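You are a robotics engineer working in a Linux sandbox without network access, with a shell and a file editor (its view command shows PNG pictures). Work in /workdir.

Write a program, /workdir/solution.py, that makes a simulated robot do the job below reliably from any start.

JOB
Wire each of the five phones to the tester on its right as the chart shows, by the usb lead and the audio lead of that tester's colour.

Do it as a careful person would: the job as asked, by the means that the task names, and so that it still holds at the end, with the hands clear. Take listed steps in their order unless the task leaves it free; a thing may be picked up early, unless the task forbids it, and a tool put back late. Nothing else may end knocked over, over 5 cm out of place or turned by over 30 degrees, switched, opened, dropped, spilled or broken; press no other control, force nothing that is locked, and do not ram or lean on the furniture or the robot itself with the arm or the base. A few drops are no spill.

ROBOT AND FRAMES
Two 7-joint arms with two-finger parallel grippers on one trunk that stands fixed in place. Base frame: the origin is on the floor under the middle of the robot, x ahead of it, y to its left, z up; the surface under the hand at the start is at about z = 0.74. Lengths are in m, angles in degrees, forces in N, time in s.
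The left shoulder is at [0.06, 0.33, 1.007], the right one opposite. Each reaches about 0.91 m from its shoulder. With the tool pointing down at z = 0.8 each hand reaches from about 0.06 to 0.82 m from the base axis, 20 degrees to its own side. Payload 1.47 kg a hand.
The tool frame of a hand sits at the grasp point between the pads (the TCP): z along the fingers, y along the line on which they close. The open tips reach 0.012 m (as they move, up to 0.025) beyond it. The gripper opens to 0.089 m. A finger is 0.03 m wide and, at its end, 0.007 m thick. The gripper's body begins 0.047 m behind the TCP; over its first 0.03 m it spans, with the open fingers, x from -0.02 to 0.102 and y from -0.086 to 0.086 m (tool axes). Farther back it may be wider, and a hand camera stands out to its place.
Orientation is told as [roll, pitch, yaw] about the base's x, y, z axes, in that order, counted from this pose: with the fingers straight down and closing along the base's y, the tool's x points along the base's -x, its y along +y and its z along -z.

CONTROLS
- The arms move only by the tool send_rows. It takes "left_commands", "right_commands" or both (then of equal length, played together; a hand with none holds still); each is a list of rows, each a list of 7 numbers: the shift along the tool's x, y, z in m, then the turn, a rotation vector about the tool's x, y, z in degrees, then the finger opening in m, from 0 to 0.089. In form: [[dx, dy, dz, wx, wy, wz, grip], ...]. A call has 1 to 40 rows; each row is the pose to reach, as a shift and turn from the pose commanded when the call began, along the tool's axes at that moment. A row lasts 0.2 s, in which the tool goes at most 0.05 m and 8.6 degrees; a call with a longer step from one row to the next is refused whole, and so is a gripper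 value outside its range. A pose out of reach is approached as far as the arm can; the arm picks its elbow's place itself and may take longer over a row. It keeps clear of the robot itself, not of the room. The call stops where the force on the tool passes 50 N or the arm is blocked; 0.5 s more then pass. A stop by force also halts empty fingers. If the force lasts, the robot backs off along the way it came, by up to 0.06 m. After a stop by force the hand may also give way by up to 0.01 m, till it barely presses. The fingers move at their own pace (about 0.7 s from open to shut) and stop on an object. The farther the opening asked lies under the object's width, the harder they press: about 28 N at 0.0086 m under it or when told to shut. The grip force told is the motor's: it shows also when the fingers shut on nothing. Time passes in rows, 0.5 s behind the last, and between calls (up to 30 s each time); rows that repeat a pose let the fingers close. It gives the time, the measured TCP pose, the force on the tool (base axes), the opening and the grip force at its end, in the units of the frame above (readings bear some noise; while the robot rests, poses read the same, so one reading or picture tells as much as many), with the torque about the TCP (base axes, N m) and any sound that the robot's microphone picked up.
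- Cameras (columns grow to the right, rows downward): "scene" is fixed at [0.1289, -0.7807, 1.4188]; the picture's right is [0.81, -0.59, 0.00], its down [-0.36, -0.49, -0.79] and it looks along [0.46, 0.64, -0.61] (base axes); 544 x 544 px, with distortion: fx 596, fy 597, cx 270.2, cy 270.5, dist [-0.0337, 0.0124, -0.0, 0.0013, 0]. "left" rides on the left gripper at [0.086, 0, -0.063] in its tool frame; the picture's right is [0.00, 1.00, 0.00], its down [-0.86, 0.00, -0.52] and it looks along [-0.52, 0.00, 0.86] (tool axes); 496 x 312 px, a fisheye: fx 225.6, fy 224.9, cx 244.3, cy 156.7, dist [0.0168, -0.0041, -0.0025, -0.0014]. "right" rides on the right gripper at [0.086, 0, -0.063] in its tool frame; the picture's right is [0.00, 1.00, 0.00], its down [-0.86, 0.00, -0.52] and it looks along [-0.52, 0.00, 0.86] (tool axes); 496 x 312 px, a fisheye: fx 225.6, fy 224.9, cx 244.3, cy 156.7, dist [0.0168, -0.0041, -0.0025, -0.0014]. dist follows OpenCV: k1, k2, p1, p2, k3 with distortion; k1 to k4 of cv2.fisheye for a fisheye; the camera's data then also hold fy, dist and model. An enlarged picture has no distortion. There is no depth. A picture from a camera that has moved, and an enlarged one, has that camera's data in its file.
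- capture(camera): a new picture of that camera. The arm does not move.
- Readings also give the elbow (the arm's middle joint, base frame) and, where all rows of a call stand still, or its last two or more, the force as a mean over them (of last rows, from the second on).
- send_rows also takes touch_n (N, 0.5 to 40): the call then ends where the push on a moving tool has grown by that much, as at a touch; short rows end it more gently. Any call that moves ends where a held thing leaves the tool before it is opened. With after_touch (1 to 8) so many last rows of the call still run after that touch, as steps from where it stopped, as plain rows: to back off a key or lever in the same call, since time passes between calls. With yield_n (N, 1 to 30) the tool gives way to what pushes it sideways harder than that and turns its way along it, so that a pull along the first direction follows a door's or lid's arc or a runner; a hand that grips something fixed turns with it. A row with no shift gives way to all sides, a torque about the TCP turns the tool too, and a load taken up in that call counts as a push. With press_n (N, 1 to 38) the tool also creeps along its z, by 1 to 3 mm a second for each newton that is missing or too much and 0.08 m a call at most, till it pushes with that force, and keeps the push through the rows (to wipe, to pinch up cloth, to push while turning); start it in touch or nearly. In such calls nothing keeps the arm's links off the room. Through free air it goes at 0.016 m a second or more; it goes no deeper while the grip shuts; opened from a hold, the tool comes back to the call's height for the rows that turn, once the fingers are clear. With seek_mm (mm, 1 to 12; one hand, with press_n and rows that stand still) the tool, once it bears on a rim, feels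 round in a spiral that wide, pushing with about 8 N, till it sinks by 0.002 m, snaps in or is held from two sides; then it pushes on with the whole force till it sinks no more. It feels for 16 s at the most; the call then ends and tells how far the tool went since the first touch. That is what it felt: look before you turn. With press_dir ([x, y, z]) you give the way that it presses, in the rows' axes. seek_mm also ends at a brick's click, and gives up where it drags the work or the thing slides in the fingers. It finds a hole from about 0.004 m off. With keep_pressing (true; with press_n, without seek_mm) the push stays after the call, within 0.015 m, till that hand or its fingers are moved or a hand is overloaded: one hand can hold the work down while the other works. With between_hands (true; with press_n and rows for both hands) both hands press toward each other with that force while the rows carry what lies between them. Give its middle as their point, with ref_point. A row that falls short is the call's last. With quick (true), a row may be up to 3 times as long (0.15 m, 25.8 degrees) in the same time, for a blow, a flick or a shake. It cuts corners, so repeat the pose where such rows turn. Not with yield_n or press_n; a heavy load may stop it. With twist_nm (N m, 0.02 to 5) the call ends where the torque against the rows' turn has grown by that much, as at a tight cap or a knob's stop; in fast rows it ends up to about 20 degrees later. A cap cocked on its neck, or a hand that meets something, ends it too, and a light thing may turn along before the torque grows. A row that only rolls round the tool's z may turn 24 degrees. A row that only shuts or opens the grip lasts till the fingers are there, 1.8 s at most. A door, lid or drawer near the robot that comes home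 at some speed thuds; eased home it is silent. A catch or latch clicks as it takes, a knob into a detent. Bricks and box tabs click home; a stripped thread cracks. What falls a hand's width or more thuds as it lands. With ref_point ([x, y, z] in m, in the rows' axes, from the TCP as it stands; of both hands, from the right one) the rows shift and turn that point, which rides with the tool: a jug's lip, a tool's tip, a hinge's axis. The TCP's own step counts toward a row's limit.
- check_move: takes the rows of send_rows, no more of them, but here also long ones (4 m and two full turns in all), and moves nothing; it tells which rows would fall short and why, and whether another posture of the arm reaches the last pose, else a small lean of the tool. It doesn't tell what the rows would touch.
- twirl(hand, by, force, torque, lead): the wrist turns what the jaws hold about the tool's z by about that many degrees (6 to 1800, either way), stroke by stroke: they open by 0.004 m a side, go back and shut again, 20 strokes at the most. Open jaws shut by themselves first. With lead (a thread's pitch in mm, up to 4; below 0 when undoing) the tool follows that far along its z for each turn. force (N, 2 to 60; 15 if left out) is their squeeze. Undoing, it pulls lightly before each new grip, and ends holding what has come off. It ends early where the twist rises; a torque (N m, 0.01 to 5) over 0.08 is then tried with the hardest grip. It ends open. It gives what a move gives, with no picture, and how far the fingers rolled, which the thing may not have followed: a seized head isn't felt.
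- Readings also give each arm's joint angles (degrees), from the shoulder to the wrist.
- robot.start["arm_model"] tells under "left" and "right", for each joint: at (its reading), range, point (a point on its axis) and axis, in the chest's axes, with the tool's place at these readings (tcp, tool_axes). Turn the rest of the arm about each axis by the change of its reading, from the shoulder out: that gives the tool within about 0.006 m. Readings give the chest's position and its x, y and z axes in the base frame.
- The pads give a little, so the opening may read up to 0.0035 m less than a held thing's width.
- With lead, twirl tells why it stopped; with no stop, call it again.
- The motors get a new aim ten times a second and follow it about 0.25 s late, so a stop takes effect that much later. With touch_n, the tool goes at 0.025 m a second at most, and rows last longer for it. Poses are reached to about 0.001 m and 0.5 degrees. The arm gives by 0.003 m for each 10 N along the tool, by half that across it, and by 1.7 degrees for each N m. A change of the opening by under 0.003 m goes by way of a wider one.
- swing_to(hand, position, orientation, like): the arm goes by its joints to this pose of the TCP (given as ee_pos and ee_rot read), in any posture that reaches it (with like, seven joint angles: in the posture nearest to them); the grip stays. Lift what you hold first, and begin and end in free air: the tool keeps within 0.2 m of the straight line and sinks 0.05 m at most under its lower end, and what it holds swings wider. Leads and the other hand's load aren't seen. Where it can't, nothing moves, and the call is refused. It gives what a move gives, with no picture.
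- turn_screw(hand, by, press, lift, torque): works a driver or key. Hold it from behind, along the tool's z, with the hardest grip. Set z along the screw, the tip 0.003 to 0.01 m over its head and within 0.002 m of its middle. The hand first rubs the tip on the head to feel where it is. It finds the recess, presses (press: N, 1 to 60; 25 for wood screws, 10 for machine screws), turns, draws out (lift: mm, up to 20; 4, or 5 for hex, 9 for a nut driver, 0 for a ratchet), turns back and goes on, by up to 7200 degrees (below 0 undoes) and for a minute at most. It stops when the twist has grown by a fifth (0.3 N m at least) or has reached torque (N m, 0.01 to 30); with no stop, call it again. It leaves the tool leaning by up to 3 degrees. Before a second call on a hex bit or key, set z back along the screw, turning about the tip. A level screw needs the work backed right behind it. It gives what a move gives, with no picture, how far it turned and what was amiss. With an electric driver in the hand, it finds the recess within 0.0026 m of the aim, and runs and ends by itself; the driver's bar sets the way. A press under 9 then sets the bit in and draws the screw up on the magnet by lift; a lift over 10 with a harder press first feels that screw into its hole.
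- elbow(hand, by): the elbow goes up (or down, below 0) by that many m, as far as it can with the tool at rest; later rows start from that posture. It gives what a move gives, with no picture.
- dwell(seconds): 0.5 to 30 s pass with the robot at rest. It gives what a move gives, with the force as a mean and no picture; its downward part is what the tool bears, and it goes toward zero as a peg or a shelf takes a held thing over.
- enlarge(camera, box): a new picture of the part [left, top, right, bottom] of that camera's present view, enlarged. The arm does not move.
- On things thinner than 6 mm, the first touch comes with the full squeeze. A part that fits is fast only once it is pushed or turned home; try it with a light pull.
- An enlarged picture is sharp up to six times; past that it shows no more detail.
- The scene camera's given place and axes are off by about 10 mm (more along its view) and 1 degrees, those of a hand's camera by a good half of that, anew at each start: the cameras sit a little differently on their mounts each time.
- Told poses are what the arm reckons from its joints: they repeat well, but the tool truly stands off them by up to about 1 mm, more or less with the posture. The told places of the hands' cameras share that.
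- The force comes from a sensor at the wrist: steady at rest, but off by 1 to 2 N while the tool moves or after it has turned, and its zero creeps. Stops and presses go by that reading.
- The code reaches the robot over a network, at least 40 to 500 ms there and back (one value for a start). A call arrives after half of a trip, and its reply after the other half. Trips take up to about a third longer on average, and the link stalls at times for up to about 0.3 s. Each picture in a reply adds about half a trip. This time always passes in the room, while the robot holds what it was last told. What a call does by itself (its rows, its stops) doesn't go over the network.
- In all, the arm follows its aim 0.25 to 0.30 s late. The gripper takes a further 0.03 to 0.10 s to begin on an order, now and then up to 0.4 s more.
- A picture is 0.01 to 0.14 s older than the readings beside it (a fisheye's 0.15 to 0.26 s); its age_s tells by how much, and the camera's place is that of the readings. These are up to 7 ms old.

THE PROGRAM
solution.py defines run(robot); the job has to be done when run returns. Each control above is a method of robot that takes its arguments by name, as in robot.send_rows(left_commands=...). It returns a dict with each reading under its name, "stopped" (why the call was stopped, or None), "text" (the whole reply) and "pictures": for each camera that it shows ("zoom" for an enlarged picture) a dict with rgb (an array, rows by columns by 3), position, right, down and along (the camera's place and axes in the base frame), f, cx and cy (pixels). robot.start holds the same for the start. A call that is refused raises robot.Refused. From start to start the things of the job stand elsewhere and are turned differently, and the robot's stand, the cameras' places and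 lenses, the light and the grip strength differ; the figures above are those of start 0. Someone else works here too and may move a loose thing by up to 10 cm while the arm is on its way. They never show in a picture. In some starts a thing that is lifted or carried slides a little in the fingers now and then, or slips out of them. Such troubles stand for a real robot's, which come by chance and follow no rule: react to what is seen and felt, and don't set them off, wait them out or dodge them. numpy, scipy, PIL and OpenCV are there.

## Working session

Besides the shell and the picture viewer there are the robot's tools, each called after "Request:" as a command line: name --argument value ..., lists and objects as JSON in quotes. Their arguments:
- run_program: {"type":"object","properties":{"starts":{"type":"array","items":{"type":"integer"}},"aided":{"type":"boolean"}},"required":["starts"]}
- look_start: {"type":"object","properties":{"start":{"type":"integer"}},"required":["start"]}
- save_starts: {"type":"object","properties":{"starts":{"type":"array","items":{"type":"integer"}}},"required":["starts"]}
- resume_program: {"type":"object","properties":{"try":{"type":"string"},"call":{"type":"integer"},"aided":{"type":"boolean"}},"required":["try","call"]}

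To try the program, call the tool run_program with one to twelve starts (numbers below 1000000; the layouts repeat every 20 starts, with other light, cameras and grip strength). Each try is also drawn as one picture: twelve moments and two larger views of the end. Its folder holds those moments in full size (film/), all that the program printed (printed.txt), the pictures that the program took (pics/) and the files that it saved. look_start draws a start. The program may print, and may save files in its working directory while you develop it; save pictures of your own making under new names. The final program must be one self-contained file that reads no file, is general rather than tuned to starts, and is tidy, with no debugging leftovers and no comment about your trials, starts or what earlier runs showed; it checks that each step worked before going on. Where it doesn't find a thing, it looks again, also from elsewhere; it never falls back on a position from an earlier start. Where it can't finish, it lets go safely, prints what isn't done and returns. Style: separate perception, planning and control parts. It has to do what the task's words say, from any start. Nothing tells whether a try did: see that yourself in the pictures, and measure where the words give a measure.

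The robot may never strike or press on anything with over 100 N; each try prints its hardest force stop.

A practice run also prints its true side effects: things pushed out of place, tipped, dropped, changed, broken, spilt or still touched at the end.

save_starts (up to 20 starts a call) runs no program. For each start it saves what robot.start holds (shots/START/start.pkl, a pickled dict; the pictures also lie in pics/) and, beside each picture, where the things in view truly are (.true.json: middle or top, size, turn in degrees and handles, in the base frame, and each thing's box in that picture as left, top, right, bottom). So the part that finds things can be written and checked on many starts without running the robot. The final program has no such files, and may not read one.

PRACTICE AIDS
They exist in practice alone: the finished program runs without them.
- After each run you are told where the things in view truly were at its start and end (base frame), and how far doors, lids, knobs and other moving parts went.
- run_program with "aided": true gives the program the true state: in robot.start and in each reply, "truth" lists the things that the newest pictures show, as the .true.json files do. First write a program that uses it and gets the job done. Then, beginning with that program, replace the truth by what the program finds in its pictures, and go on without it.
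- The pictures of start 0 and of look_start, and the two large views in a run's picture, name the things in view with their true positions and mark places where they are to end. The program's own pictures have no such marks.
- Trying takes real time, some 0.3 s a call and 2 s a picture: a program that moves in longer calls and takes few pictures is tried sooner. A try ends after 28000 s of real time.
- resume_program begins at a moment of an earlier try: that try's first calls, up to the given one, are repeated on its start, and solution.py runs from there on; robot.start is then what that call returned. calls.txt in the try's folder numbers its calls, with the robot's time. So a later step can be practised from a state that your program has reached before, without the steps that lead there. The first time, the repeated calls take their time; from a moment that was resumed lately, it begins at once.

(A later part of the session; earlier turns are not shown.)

View /workdir/tmp/a.png

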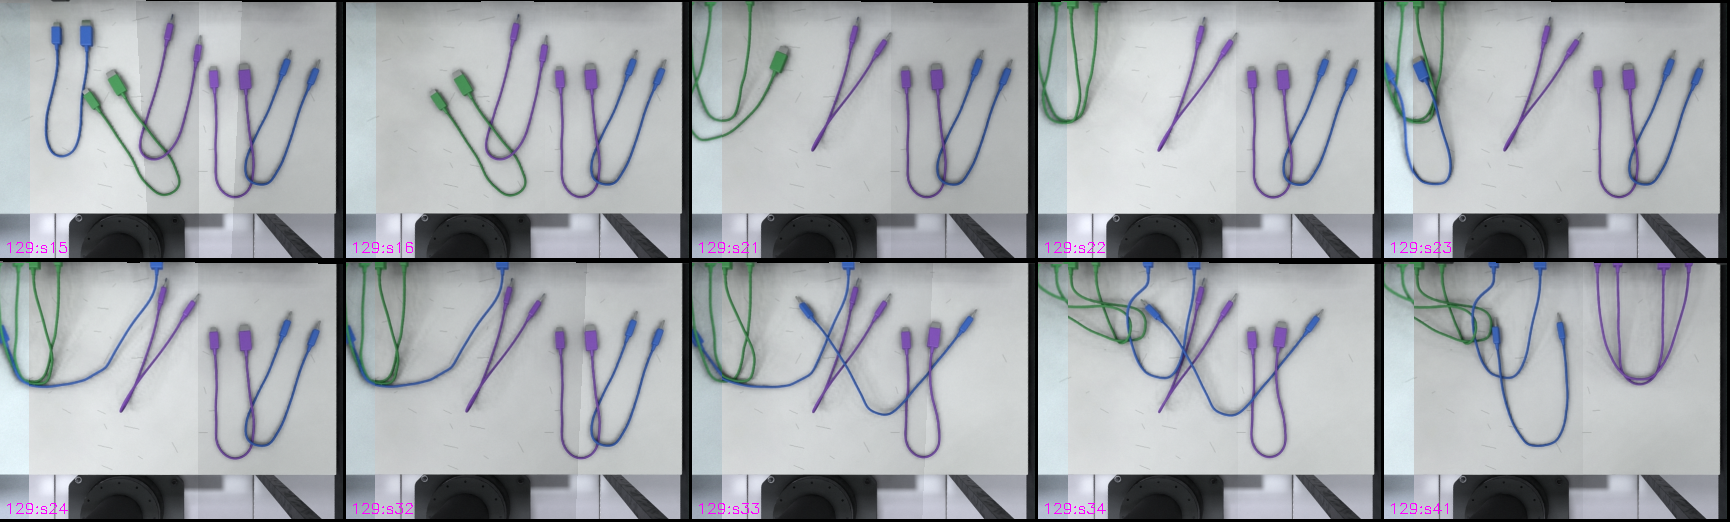

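```bash
cd /workdir && wc -l src/*.py && cat src/40_plan.py
```

```text
   150 src/00_head.py
   124 src/10_view.py
   126 src/20_rack.py
   371 src/30_leads.py
   594 src/40_plan.py
   182 src/50_control.py
   395 src/60_skills.py
  1942 total
# ======================================================================================
# Planning: reach
# ======================================================================================

SHOULDER = np.array([0.06, 0.33, 1.007])
WRIST_HEIGHT = 0.273        # above the finger tips
STEEPEST_LEAN = 15 * DEG    # of fingers that reach for a cable near the robot
WRIST_RANGE = (0.25, 0.694)     # of its distance from the shoulder


def pose_at(place, height, yaw=0.0, pitch=0.0, roll=0.0):
    return np.array([place.real, place.imag, height, roll, pitch, yaw], float)


def leaning(yaw, lean):
    """The pitch and the roll of a hand at that yaw whose fingers lean towards the robot."""
    return {"pitch": lean * np.cos(yaw), "roll": lean * np.sin(yaw)}


def raised(pose, height):
    return np.array([*pose[:2], height, *pose[3:]])


def advanced(pose, distance):
    return np.array([pose[0] + distance, *pose[1:]])


def own_yaw(side, yaw):
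    """That yaw, counted within the range through which this hand's wrist can turn."""
    middle = SIDES[side] * 115 * DEG
    return middle + wrap(yaw - middle)


@dataclass
class Arm:
    """What one arm can reach near the table."""
    side: str
    frame: Frame

    @property
    def sign(self):
        return SIDES[self.side]

    def outwards(self, place):
        """How far a place lies out to this arm's own side."""
        return self.sign * self.frame.to_base(above(place, 0))[..., 1]

    def reaches(self, places, yaw=0.0, pitch=0.0, height=0.0):
        shoulder = under(self.frame.from_base(SHOULDER * [1, self.sign, 1]))
        distances = np.hypot(np.abs(places + WRIST_HEIGHT * np.sin(pitch) * heading(yaw) - shoulder), height)
        return (WRIST_RANGE[0] < distances) & (distances < WRIST_RANGE[1])

    def flies_over(self, places):
        return self.reaches(places, height=FLIGHT_HEIGHT) & (self.outwards(places) > -FARTHEST_CROSSING)

    def least_turn(self, place):
        """The wrist turns far to its own side, but to the other only this far, and less the farther out it is."""
        return max(-50 + 92 * self.outwards(place), -45) * DEG

    def lean_at(self, place):
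        """The least lean towards the robot at which the hand reaches a place near it, or None."""
        return next((lean for lean in np.linspace(0, STEEPEST_LEAN, 16) if self.reaches(place, 0, lean)), None)

    def flip_for(self, place, yaw):
        """The turn, none or a half, that lets the hand lie along that yaw."""
        return 0.0 if self.sign * wrap(yaw) > self.least_turn(place) else self.sign * np.pi

    def way_to_hold(self, plug, socket):
        """The yaw and the pitch at which the hand can take a plug and bring it home, or None."""
        turned, least = self.sign * own_yaw(self.side, plug.yaw), self.least_turn(plug.middle)
        if not least - 15 * DEG < turned < 170 * DEG:
            return None
        yaw = self.sign * max(turned, least)
        return next(((yaw, pitch) for pitch in self.pitches_at(socket) if self.reaches(plug.middle, yaw, pitch)), None)

    def pitches_at(self, socket):
        """The pitches at which the hand reaches a socket, the most upright first."""
        return [pitch for pitch in np.arange(0, -13, -1) * DEG if self.reaches(1j * socket.left - GRASP_BACK, 0, pitch)]


# ======================================================================================
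# Planning: grasps
# ======================================================================================

GRASP_BACK = 0.018          # from a plug body's front to the middle of the fingers
RAISED_REACH = 0.135        # from the face, up to which a cable that is plugged in hangs higher than a loose plug lies
OVER_CABLES = 0.003         # a height at which the finger tips pass over cables and still get a plug


@dataclass
class Grasp:
    """Where and how far the finger tips go down, along which way the thing lies between them, and how open they are."""
    place: complex
    yaw: float
    opening: float
    height: float = None    # None: till they feel the table
    pitch: float = 0.0
    roll: float = 0.0
    entry: complex = None   # where the fingers come down shut, if they have to push raised cables aside

    def pose(self, height):
        """The pose in which the lowest corners of the finger tips are at that height."""
        corner = FINGER_HALF_WIDTH * np.sin(abs(self.pitch)) + (self.opening / 2 + FINGER_THICKNESS) * np.sin(abs(self.roll))
        return pose_at(self.place, height + corner, self.yaw, self.pitch, self.roll)


class Room:
    """What is in the way on the table: cables, solid things such as plugs, and the tall ones at the rack."""

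    def __init__(self, table, seated, leaving=None):
        """The lead that is leaving does not count."""
        grid = self.grid = table.grid
        self.seated = seated
        thin = (table.strengths > 0.4).astype(np.uint8)
        self.tall = (grid.places.real > PLATE_FRONT).astype(np.uint8)
        self.solids = np.zeros_like(self.tall)
        for socket in seated:
            shape = PLUGS[socket.kind]
            grid.paint(self.tall, 1j * socket.left + rectangle(-shape.length, 0, shape.width / 2))
            grid.paint(self.solids, lattice([0, -0.05], [socket.left]), 4 * MM)
        for plug in (plug for colour in COLOURS for plug in table.plugs(colour)):
            own = thin[COLOURS.index(plug.colour)]
            grid.paint(own, plug.outline(2.5 * MM), value=0)
            grid.paint(own, [plug.middle, plug.tail], 9 * MM, value=0)
            if not (leaving and plug in leaving.plugs):
                grid.paint(self.solids, plug.outline())
                grid.paint(self.solids, plug.pin_outline())
                grid.paint(self.solids, [plug.middle, plug.tail], 4 * MM)
        for path in leaving.paths if leaving else []:
            grid.paint(thin[COLOURS.index(leaving.colour)], path, 8 * MM, value=0)
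        self.cables = thin.max(axis=0)
        self.solids |= self.tall | cv2.morphologyEx(self.cables, cv2.MORPH_OPEN, disc(grid.cells(4 * MM)))

    @cached_property
    def distances(self):
        """From solid things and from cables, in cells."""
        return [cv2.convertScaleAbs(cv2.distanceTransform(1 - mask, cv2.DIST_L2, 3)) for mask in (self.solids, self.cables)]

    def crowding(self, places):
        """The cost of laying a plug on these places (last axis), for want of room round it."""
        from_solids, from_cables = (self.grid.read(cells, places).min(axis=-1) * self.grid.cell for cells in self.distances)
        from_edge = TABLE_HALF_WIDTH - np.abs(places.imag).max(axis=-1)
        return sum(cost * np.square(1 - np.minimum(distance / wanted, 1))
                   for cost, distance, wanted in [(20, from_solids, 0.028), (4, from_cables, 0.016), (20, from_edge, 0.035)])

    def grasp_round(self, outline, place, yaw, margins):
        """A grasp that leaves margins to the right and left of an outline, and the shares of the
        fingers' way that solid things and cables take up."""
        def share(mask, lefts):
            aheads = np.linspace(-1, 1, 13) * (FINGER_HALF_WIDTH + MM)
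            return self.grid.read(mask, place + lattice(aheads, lefts.ravel()) * heading(yaw)).mean()

        lefts = ((outline - place) / heading(yaw)).imag
        edges, sides = np.array([lefts.min(), lefts.max()]), np.array([-1, 1])
        opened = edges + sides * margins
        tips = np.linspace(edges + sides * 1.3 * MM, opened + sides * (FINGER_THICKNESS + MM), 7)
        knuckles = np.linspace(edges, opened + sides * KNUCKLE_THICKNESS, 9)
        return (Grasp(place + 1j * opened.mean() * heading(yaw), yaw, np.ptp(opened)),
                share(self.solids, tips) + share(self.tall, knuckles), share(self.cables, tips))

    def entry_for(self, grasp, socket):
        """The nearest place beside the raised cables that pass through the grasp of a plug for that socket,
        or None if there are none. From there they should not be pushed towards the socket."""
        def taken(left, half_width):
            band = lattice(np.arange(-0.013, 0.035, 0.002), left + np.arange(-half_width, half_width, 0.8 * MM))
            band = grasp.place + band * heading(grasp.yaw)
            return np.mean(self.grid.read(self.cables, band) * (band.real > -RAISED_REACH))

        origin = min((other.left for other in self.seated), key=lambda left: abs(left - grasp.place.imag), default=np.inf)
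        if abs(origin - grasp.place.imag) > 0.07 or not taken(0, grasp.opening / 2 + FINGER_THICKNESS + MM):
            return None
        towards = np.sign((socket.left - origin) * np.cos(grasp.yaw))
        left = min(np.arange(-22, 23) * MM, key=lambda left: (
            taken(left, FINGER_THICKNESS + 3 * MM) + abs(left) / 2 + 0.04 * (towards * left < -3 * MM)))
        return grasp.place + 1j * left * heading(grasp.yaw)


def plug_grasp(plug, yaw, room):
    """The cost and the best grasp of a plug's body at that yaw; the grasp is None if there is no room for any."""
    outline = replace(plug, width=max(plug.width, PLUGS[plug.kind].width)).outline()
    best = np.inf, None
    for back, *margins in product([0, 4 * MM], *[[4.5 * MM, 3 * MM, 1.5 * MM]] * 2):
        grasp, solids, cables = room.grasp_round(outline, plug.at(plug.length / 2 - GRASP_BACK - back), yaw, margins)
        cost = (back + 9 * MM - sum(margins)) / 0.012 + (cables > 0) + 8 * cables
        if not solids and cost < best[0]:
            best = cost, replace(grasp, height=OVER_CABLES if cables else None)
    return best


def parting_grasp(plug, grasp, socket, room):
    """A plug's grasp, changed so that it first pushes raised cables aside if there are any.
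    It is opened wider, as the plug gives way when its own cable is pushed."""
    entry = room.entry_for(grasp, socket)
    if entry is None:
        return grasp
    wider = plug_grasp(replace(plug, width=plug.width + 9 * MM), grasp.yaw, room)[1]
    return replace(wider or grasp, height=OVER_CABLES, entry=entry)


def cable_grasps(path, indices, room):
    """Yields (cost, index, grasp) for grasps at points of a cable's path; their yaws point to its start."""
    for index, skew in product(indices, np.array([0, -15, 15]) * DEG):
        held = path[max(index - 4, 0):index + 5]
        yaw = np.angle(held[0] - held[-1]) + skew
        outline = np.add.outer(held, 2.5j * MM * heading(yaw) * np.array([-1, 1]))
        grasp, solids, cables = room.grasp_round(outline, path[index], yaw, np.array([2.5 * MM] * 2))
        if not solids:
            yield 2 * abs(skew) + 6 * (cables > 0) + 40 * cables, index, grasp


# ======================================================================================
# Planning: how leads get in each other's way
# ======================================================================================

LOOP_REACH = 0.18           # from the face, of a lead that is plugged in


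def intrusion(places, back, front, half_width):
    """From 0 to 1, how far any of the places (last axis) reach into a strip along the first axis."""
    depths = np.minimum(half_width - np.abs(places.imag), np.minimum(places.real - back, front - places.real))
    return np.clip(depths.max(axis=-1) / 0.015, 0, 1)


def burden(lead, other):
    """The cost of moving a lead that touches the other one. If that lies on it, it is hoisted and thrown about."""
    def touches(places):
        return np.any(np.abs(places[:, None] - other.course) < 5 * MM)

    return 13 if touches(lead.covered) else 2 * touches(lead.course)


def sweeping(lead, mouths, other):
    """From 0 to 1, how far the other lead lies where a lead slides to when its plugs go to these mouths."""
    slid = lead.course[lead.course.real > lead.course.real.min() + 0.025]
    passed = np.concatenate([slid, mouths, [mouths.mean() - LOOP_REACH + 0.02]])
    hull = cv2.convexHull(np.float32(above(passed, 0)[:, :2]))
    depth = max(cv2.pointPolygonTest(hull, (place.real, place.imag), True) for place in other.course[::5])
    return np.clip(depth / 0.02 + 0.4, 0, 1)


def covering(lead, mouths, other):
    """The cost of the other lead coming to lie under a lead's loop, once that hangs from these mouths."""
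    def share(places):
        half_widths = np.interp(places.real, [-LOOP_REACH, 0], [0.06, np.ptp(mouths.imag) / 2 + 0.026])
        return intrusion(places - mouths.mean(), -LOOP_REACH, 0.05, half_widths)

    plugs = sum(share(np.array([plug.front, plug.tail])) for plug in other.plugs)
    return 2 * plugs if other.colour == lead.colour else 12 * plugs + 6 * share(other.course)


# ======================================================================================
# Planning: the next step
# ======================================================================================

CARRY_HEIGHT = 0.046        # of the finger tips that carry a plug
DRAG_HEIGHT = 0.012         # of the finger tips that drag a cable
HANG_LENGTH = 0.175         # of a lead that is held by its middle
FLIGHT_HEIGHT = 0.22        # of the finger tips that carry it so
LANDING_LEFTS = (0.05, -0.032)  # of its plugs from its bend, once it is laid down again
LANDING_LENGTH = 0.153      # from the middles of these plugs to the bend
LANDING_PLACES = lattice(np.arange(-0.17, -0.054, 0.005), np.arange(-0.42, 0.421, 0.004))
PARKING_LINES = {-0.215: 0, -0.19: 2}   # for the fronts of plugs that wait behind the loops, with their costs
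FARTHEST_CROSSING = 0.13    # of a raised hand to the other side, where the other hand waits
OVERHANG = 0.04             # beyond the table's edge, up to which a bend sags little enough to be taken
STEPS_PER_LEAD = 22
FAIR_RISK = 6
URGENCY = 20                # of a lead that is plugged in at one end only
NO_OFFER = np.inf, None


@dataclass
class PlugIn:
    """Take a loose plug to its socket."""
    arm: Arm
    end: End
    refuge: complex = None  # a free place for it, should it not go in


@dataclass
class Move:
    """Take a lead by its cable or a plug, and lay it down elsewhere."""
    arm: Arm
    end: End
    grasp: Grasp
    width: float            # of what is taken
    piece: np.ndarray       # of the lead round the grasp, by which it is found again
    landing: complex
    way: list               # of the finger tips, as long as the lead may catch on others
    flight: list = ()       # their further way, with the lead hanging free


@dataclass
class Record:
    """What has been tried with one lead."""
    steps: int = 0
    setbacks: list = field(default_factory=list)    # (socket, side) in plugging in, since it was last moved
    landings: list = field(default_factory=list)
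    failed_grasps: list = field(default_factory=list)

    def doubt(self, step):
        """The cost of trying yet again to plug an end in from where it lies."""
< truncated lines 311-377 >
...   lead = next(lead for lead in self.leads if step.end in lead.ends)
            step.refuge = LANDING_PLACES[np.argmin(self.plug_landings(lead, step.end) + 100 * ~step.arm.reaches(LANDING_PLACES))]
        return step

    def may_try(self, lead):
        return self.records[lead.key].steps < STEPS_PER_LEAD

    def others(self, lead):
        return [other for other in self.leads if other is not lead]

    @remembered
    def room_without(self, lead):
        return Room(self.table, self.progress.seated, lead)

    def mouths_of(self, lead):
        return 1j * np.array([socket.left for socket in self.progress.sockets if socket.key == lead.key])

    def offers(self, lead):
        """Yields the offers for a lead: to plug it in from where it lies, to carry it to its
        station first, or to lay one of its plugs where it is easier to take."""
        mouths, is_loose = self.mouths_of(lead), not lead.half_wired

        def harms(swept):
            return {other: burden(lead, other) + max(swept * sweeping(lead, mouths, other), is_loose * covering(lead, mouths, other))
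                    for other in self.others(lead)}

        direct = cheapest(self.plug_ins(lead))
        yield self.with_way_cleared(direct, harms(6 * is_loose), lead)
        if is_loose:
            yield self.with_way_cleared(cheapest(self.relays(lead, self.landings_at_station(lead))), harms(0), lead)
        if direct[0] > FAIR_RISK:
            yield self.with_way_cleared(cheapest(self.shifts(lead)), harms(6), lead)

    def with_way_cleared(self, offer, harms, *served):
        """Adds to an offer the harm that each other lead does to it, or, if it is less, the cost of
        getting that lead out of the way of those served; that step then comes first."""
        cost, step = offer
        clearings = []
        for other, harm in harms.items():
            clearing = self.clearing(other, *served) if step and harm > 3 and len(served) < 3 else NO_OFFER
            if clearing[0] < harm:
                clearings.append(clearing)
            cost += min(harm, clearing[0])
        if clearings and len(served) == 1:  #DBG
            first = replace(cheapest(clearings)[1]); first.why = '%s(%.0f)<' % (short(step), offer[0]); return cost, first  #DBG
        return cost, cheapest(clearings)[1] or step

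    @remembered
    def clearing(self, lead, *served):
        """The offer to get a lead out of the way of the leads served."""
        if lead.half_wired or not self.may_try(lead):
            return NO_OFFER
        offer = cheapest([*self.relays(lead, self.landings_aside(lead, served)), self.parking(lead)])
        return self.with_way_cleared(offer, {other: burden(lead, other) for other in self.others(lead)}, *served, lead)

    # ---- Plugging in

    def plug_ins(self, lead):
        """Yields the offers to plug in an end of a lead from where it lies."""
        for end, arm in product(lead.ends, self.arms):
            hold = end.plug and arm.way_to_hold(end.plug, end.socket)
            cost, grasp = plug_grasp(end.plug, hold[0], self.room) if hold else NO_OFFER
            if grasp is None:
                continue
            step = PlugIn(arm, end)
            cost += (8 * lead.is_covered_at(end.plug) + self.records[lead.key].doubt(step) - 6 * hold[1]
                     + 4 * abs(wrap(hold[0] - end.plug.yaw)) + 5 * max(-arm.outwards(1j * end.socket.left), 0))
            yield cost + sum(self.risk_to_other_end(lead, end, other) for other in lead.ends if other is not end), step

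    def risk_to_other_end(self, lead, end, other):
        """The other plug stays where it is and turns away, the more the farther the lead has to go."""
        if other.plug is None:
            return 10
        start, rest = end.plug.middle, other.plug.middle
        way = 1j * end.socket.left - 0.06 - start
        passes_it = ((rest - start) / way).real > 0 and (way.imag > 0) == (rest.imag > start.imag) and abs(way.imag) > 0.02
        travel = (end.socket.left + other.socket.left - start.imag - rest.imag) / 2
        plugs = [plug.middle for colour in COLOURS for plug in self.table.plugs(colour) if plug not in (end.plug, other.plug)]
        return (min(plug_grasp(other.plug, other.plug.yaw, self.room)[0], 9) / 1.5 + 7 * lead.is_covered_at(other.plug)
                + 4 * nearness(rest, plugs, 0.03) + 3 * passes_it + min(np.square(travel / 0.045), 7))

    # ---- The costs of laying things down on each of the LANDING_PLACES

    def landings(self, lead, plug_lefts):
        """For plugs at these offsets from each place."""
        bodies = [LANDING_PLACES[:, None] + lattice(np.arange(-0.024, 0.021, 0.004), [left]) for left in plug_lefts]
        return sum(map(self.room_without(lead).crowding, bodies)) + 3 * nearness(LANDING_PLACES, self.records[lead.key].landings)

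    def plug_landings(self, lead, end):
        """For one plug, which should lie before its socket and away from its lead's other plug."""
        others = [plug.middle for plug in lead.plugs if plug is not end.plug]
        return (self.landings(lead, [0]) + np.abs((LANDING_PLACES + 0.08 - 1j * end.socket.left) / 0.09) ** 2
                + 20 * nearness(LANDING_PLACES, others, 0.03))

    def lead_landings(self, lead, cost_on):
        """For a whole lead; cost_on tells the cost of lying on another loose one."""
        return self.landings(lead, LANDING_LEFTS) + sum(
            cost_on(other) * intrusion(other.course[::6] - LANDING_PLACES[:, None], -0.175, 0.035, 0.06)
            for other in self.others(lead))

    def landings_at_station(self, lead):
        """For a lead that is to be plugged in next. Little is gained if it was laid down there before."""
        best = self.mouths_of(lead).mean() - 0.08
        return (self.lead_landings(lead, lambda other: 8) + np.abs((LANDING_PLACES - best) / 0.05) ** 2
                + 10 * nearness(best, self.records[lead.key].landings, 0.12))

    def landings_aside(self, lead, served):
        """For a lead that has to wait: its bend should be free to take, and no work be left at the stations there."""
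        bends = LANDING_PLACES[:, None] - LANDING_LENGTH + lattice([-0.004, 0.004], np.arange(-0.015, 0.016, 0.005))
        home = self.mouths_of(lead).mean()
        costs = (self.lead_landings(lead, lambda other: 20 if other in served else 4) + 5 * self.room_without(lead).crowding(bends)
                 + np.abs(LANDING_PLACES.imag - home.imag) / 0.15)
        costs += 6 * ~np.any([arm.reaches(bends[:, 0]) & arm.flies_over(home - 0.1) for arm in self.arms], axis=0)
        for colour, middle in {other.colour: self.mouths_of(other).mean() for other in self.leads}.items():
            cost = 60 if colour == served[0].colour else 3 * (colour != lead.colour)
            costs += cost * intrusion(LANDING_PLACES[:, None] - middle, -1, 1, 0.14)
        return costs

    # ---- Moving a lead

    def relays(self, lead, landings):
        """Yields the offers to lift a lead by its very middle, which frees it from the others, and to lay
        it down on top of them. Lifted elsewhere, it would kink."""
        end = next(end for end in lead.ends if end.path is not None)
        middle = (len(end.path) - 1) / 2 if lead.whole else CABLE_LENGTH / 2 / TRACE_STEP
        lift_off = self.lift_off(lead)
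        touch_downs, bends = LANDING_PLACES + HANG_LENGTH - LANDING_LENGTH, LANDING_PLACES - LANDING_LENGTH
        indices = [index for index in range(int(middle) - 1, int(middle) + 3) if end.path[index].real > TABLE_FRONT - OVERHANG]
        grasps = list(cable_grasps(end.path, indices, self.room_without(lead)))
        for arm in (arm for arm in self.arms if arm.flies_over(lift_off)):
            in_reach = arm.flies_over(touch_downs) & arm.reaches(bends - 0.005) & (bends.real > TABLE_FRONT + 0.01)
            costs = np.where(in_reach, landings / 2 + 10 * np.maximum(-arm.outwards(bends), 0), np.inf)
            best = costs.argmin()
            for cost, index, grasp in grasps:
                piece = end.path[index - 8:index + 9]
                lean = arm.lean_at(grasp.place)
                yaw = arm.sign * (15 * DEG + (arm.sign * grasp.yaw - 15 * DEG) % np.pi)
                opens_ahead = arm.sign * ((piece.mean() - grasp.place) / heading(yaw)).imag < 0
                if lean is None or (lean > 7 * DEG and grasp.place.real > TABLE_FRONT) or not opens_ahead:
                    continue
                grasp = replace(grasp, yaw=yaw, **leaning(yaw, lean))
                yield (2 + cost + abs(index - middle) + 3 * (not lead.whole) + 12 * lean + costs[best]
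                       + 10 * max(-arm.outwards(grasp.place), 0) + self.records[lead.key].weariness(grasp),
                       Move(arm, end, grasp, 2 * CABLE_RADIUS, piece, LANDING_PLACES[best],
                            *self.relay_way(grasp, lift_off, touch_downs[best], arm.sign * np.pi / 2)))

    def lift_off(self, lead):
        """The place over which a lead is raised: that of its plugs, or else well behind the cables that may lie
        on it, so that it slips out from under them. Pulled up round one, it would kink."""
        plugs = np.mean([plug.middle for plug in lead.plugs])
        covered = lead.covered.size or any(
            socket.colour == lead.colour and intrusion(lead.course - 1j * socket.left, -LOOP_REACH, 0.05, 0.06)
            for socket in self.progress.seated)
        return complex(min(plugs.real, -0.25 if covered else -0.08), plugs.imag)

    @staticmethod
    def relay_way(grasp, lift_off, touch_down, last_yaw):
        """The way up and the flight of a lead held by its middle: it rises and sinks in arcs round its plugs."""
        angles = np.linspace(0, np.pi / 2, 7)
        arc = list(zip(np.cos(angles), np.sin(angles)))
        rise = [pose_at(lift_off + (grasp.place - lift_off) * cos, HANG_LENGTH * sin, grasp.yaw, roll=grasp.roll * cos)
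                for cos, sin in arc[1:]]
        descent = [pose_at(touch_down - HANG_LENGTH * sin, max(HANG_LENGTH * cos, DRAG_HEIGHT), last_yaw) for cos, sin in arc]
        return [*rise, raised(rise[-1], FLIGHT_HEIGHT)], [raised(descent[0], FLIGHT_HEIGHT), *descent]

    @remembered
    def parking(self, lead):
        """The offer to drag a lead backwards by one leg, till its plugs lie beyond the reach of the loops."""
        return cheapest(offer for end in lead.ends for offer in self.drags(lead, end)) if len(lead.plugs) == 2 else NO_OFFER

    def drags(self, lead, end):
        """A lead that is dragged keeps its shape, and swings round behind the fingers as a trailer does."""
        room, pivot = self.room_without(lead), end.path[24]
        bodies = np.array([plug.at(lattice(np.arange(-0.04, 0.021, 0.005), [-0.005, 0.005])) for plug in lead.plugs])
        fronts = np.array([plug.front for plug in lead.plugs])
        goals = lattice(list(PARKING_LINES), np.arange(-0.1, 0.101, 0.01))
        shifts = np.minimum(goals.real - fronts.real.max(), -0.01) + 1j * goals.imag
        swings = wrap(np.angle(-shifts) - np.angle(end.plug.middle - pivot)) * (1 - np.exp(-np.abs(shifts) / 0.11))
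        shifts += goals.real - (pivot + shifts[:, None] + np.outer(heading(swings), fronts - pivot)).real.max(axis=1)
        costs = np.square(shifts.imag / 0.06) + 2 * np.abs(swings) + [PARKING_LINES[line] for line in goals.real]
        for share, weight in [(0.5, 0.2), (0.75, 0.3), (1, 0.6)]:
            moved = pivot + share * shifts[:, None, None] + heading(share * swings)[:, None, None] * (bodies - pivot)
            costs += weight * room.crowding(moved).sum(axis=1)
        costs += room.crowding(moved.mean(axis=1) - 0.08 * heading(end.plug.yaw + swings)[:, None]) / 3
        costs += 100 * (shifts.real > -0.01)
        for (cost, index, grasp), arm in product(cable_grasps(end.path, range(14, 33), self.room), self.arms):
            targets = pivot + shifts + heading(swings) * (grasp.place - pivot)
            fair = costs + 8 * (arm.outwards(targets) < 0) + 100 * ((arm.outwards(targets) < -0.08) | ~arm.reaches(targets, 0, STEEPEST_LEAN))
            best, yaw = fair.argmin(), wrap(grasp.yaw)
            flip = max((arm.flip_for(grasp.place, yaw + swing) for swing in (0, swings[best])), key=abs)
            leans = arm.lean_at(grasp.place), arm.lean_at(targets[best])
            if None in leans or (flip and max(leans) > 8 * DEG):
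                continue
            first, last = np.cos(flip) * np.array(leans)
            way = [pose_at(grasp.place, DRAG_HEIGHT, yaw + flip, first), pose_at(targets[best], DRAG_HEIGHT, yaw + flip + swings[best], last)]
            yield (7 + cost + np.square((index - 26) / 8) + 8 * sum(leans) + abs(flip) / 3 + fair[best] + self.records[lead.key].weariness(grasp),
                   Move(arm, end, replace(grasp, yaw=yaw + flip, pitch=first), 2 * CABLE_RADIUS,
                        end.path[index - 8:index + 9], fronts.mean() + shifts[best], way))

    def shifts(self, lead):
        """Yields the offers to lay one end down so that it points at the rack. It is held by the plug, or
        else by the cable behind it, and then first drawn out backwards."""
        for end in (end for end in lead.ends if end.path is not None):
            landings = self.plug_landings(lead, end) + 4 * (not lead.half_wired)
            for (cost, grasp, width, to_plug, piece), arm in product(self.grasps_near_plug(lead, end), self.arms):
                targets = LANDING_PLACES - to_plug
                costs = landings + np.where(arm.reaches(targets), np.abs(targets - grasp.place) / 0.1, np.inf)
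                if not arm.reaches(grasp.place):
                    continue
                best, yaw, flip = costs.argmin(), wrap(grasp.yaw), arm.flip_for(grasp.place, grasp.yaw)
                height, drawn = (CARRY_HEIGHT, 0) if width > 2 * CABLE_RADIUS else (DRAG_HEIGHT, 0.03)
                overturn = arm.sign * 20 * DEG * bool(flip)
                way = [pose_at(grasp.place - drawn * heading(yaw), height, yaw + flip), pose_at(targets[best], height, flip + overturn)]
                yield (cost + costs[best] / 2 + 2 * self.records[lead.key].weariness(grasp),
                       Move(arm, end, replace(grasp, yaw=yaw + flip), width, piece, LANDING_PLACES[best], way))

    def grasps_near_plug(self, lead, end):
        """Yields the cost, the grasp, the width of what it takes, its distance from the plug and the piece of lead round it."""
        plug, path = end.plug, end.path
        for cost, index, grasp in cable_grasps(path, range(5, 24), self.room):
            yield 6.5 + cost + 0.25 * index, grasp, 2 * CABLE_RADIUS, 0.02 + index * TRACE_STEP, path[max(index - 8, 0):index + 9]
        cost, grasp = plug_grasp(plug, plug.yaw, self.room) if plug and not lead.is_covered_at(plug) else NO_OFFER
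        if grasp:
            piece = np.append(np.linspace(plug.middle, plug.tail, 5), path[1:6])
            yield 4 + cost, grasp, PLUGS[plug.kind].width, abs(plug.middle - grasp.place), piece
```

```bash
cd /workdir && sed -n 308,380p src/40_plan.py
```

```text
class Progress:
    """What is done and what was tried."""

    def __init__(self, sockets):
        self.sockets, self.seated, self.records = sockets, set(), defaultdict(Record)

    @property
    def open_sockets(self):
        return [socket for socket in self.sockets if socket not in self.seated]

    def note(self, step, worked):
        record = self.records[step.end.socket.key]
        record.steps += 1
        if isinstance(step, PlugIn) and worked:
            self.seated.add(step.end.socket)
        elif isinstance(step, PlugIn):
            record.setbacks.append((step.end.socket, step.arm.side))
        elif worked:
            record.landings.append(step.landing)
            record.setbacks.clear()
        else:
            record.failed_grasps.append(step.grasp.place)


def nearness(places, spots, radius=0.012):
    """About 1 for each of the spots that lies at a place, fading with the distance."""
    return sum(np.exp(-np.abs((places - spot) / radius) ** 2) for spot in spots)


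def cheapest(offers):
    return min(offers, key=lambda offer: offer[0], default=NO_OFFER)


def remembered(method):
    """Keeps the answers of a planner's method, for as long as that planner lives."""
    def answer(planner, *arguments):
        if (method, arguments) not in planner.answers:
            planner.answers[method, arguments] = method(planner, *arguments)
        return planner.answers[method, arguments]
    return answer


class Planner:
    """Picks the next step from a look at the table. Each way to get on is an offer (cost, step),
    whose cost stands for the risk that it fails or leaves things worse than they are."""

    def __init__(self, table, progress, arms):
        self.table, self.progress, self.records, self.arms = table, progress, progress.records, arms
        self.leads = [lead for colour in COLOURS for lead in table.leads(colour, progress.sockets, progress.seated)]
        self.room, self.answers = Room(table, progress.seated), {}

    def next_step(self):
        """The most promising step, or None."""
        offers = [(cost - URGENCY * lead.half_wired, step) for lead in self.leads if self.may_try(lead)
                  for cost, step in self.offers(lead) if cost < np.inf]
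        log('leads', [(l.key[0][0] + l.key[1][0], [e.plug and (cmm(e.plug.middle), round(e.plug.yaw / DEG)) for e in l.ends]) for l in self.leads if self.records[l.key].steps or not l.whole])  #DBG
        log('offers', ' '.join('%s:%.1f' % (getattr(o[1], 'why', '') + short(o[1]), o[0]) for o in sorted(offers, key=lambda o: o[0])[:12]))  #DBG
        step = cheapest(offers)[1]
        if isinstance(step, PlugIn):
            lead = next(lead for lead in self.leads if step.end in lead.ends)
            step.refuge = LANDING_PLACES[np.argmin(self.plug_landings(lead, step.end) + 100 * ~step.arm.reaches(LANDING_PLACES))]
        return step

    def may_try(self, lead):
        return self.records[lead.key].steps < STEPS_PER_LEAD

    def others(self, lead):
        return [other for other in self.leads if other is not lead]

    @remembered
    def room_without(self, lead):
        return Room(self.table, self.progress.seated, lead)
```

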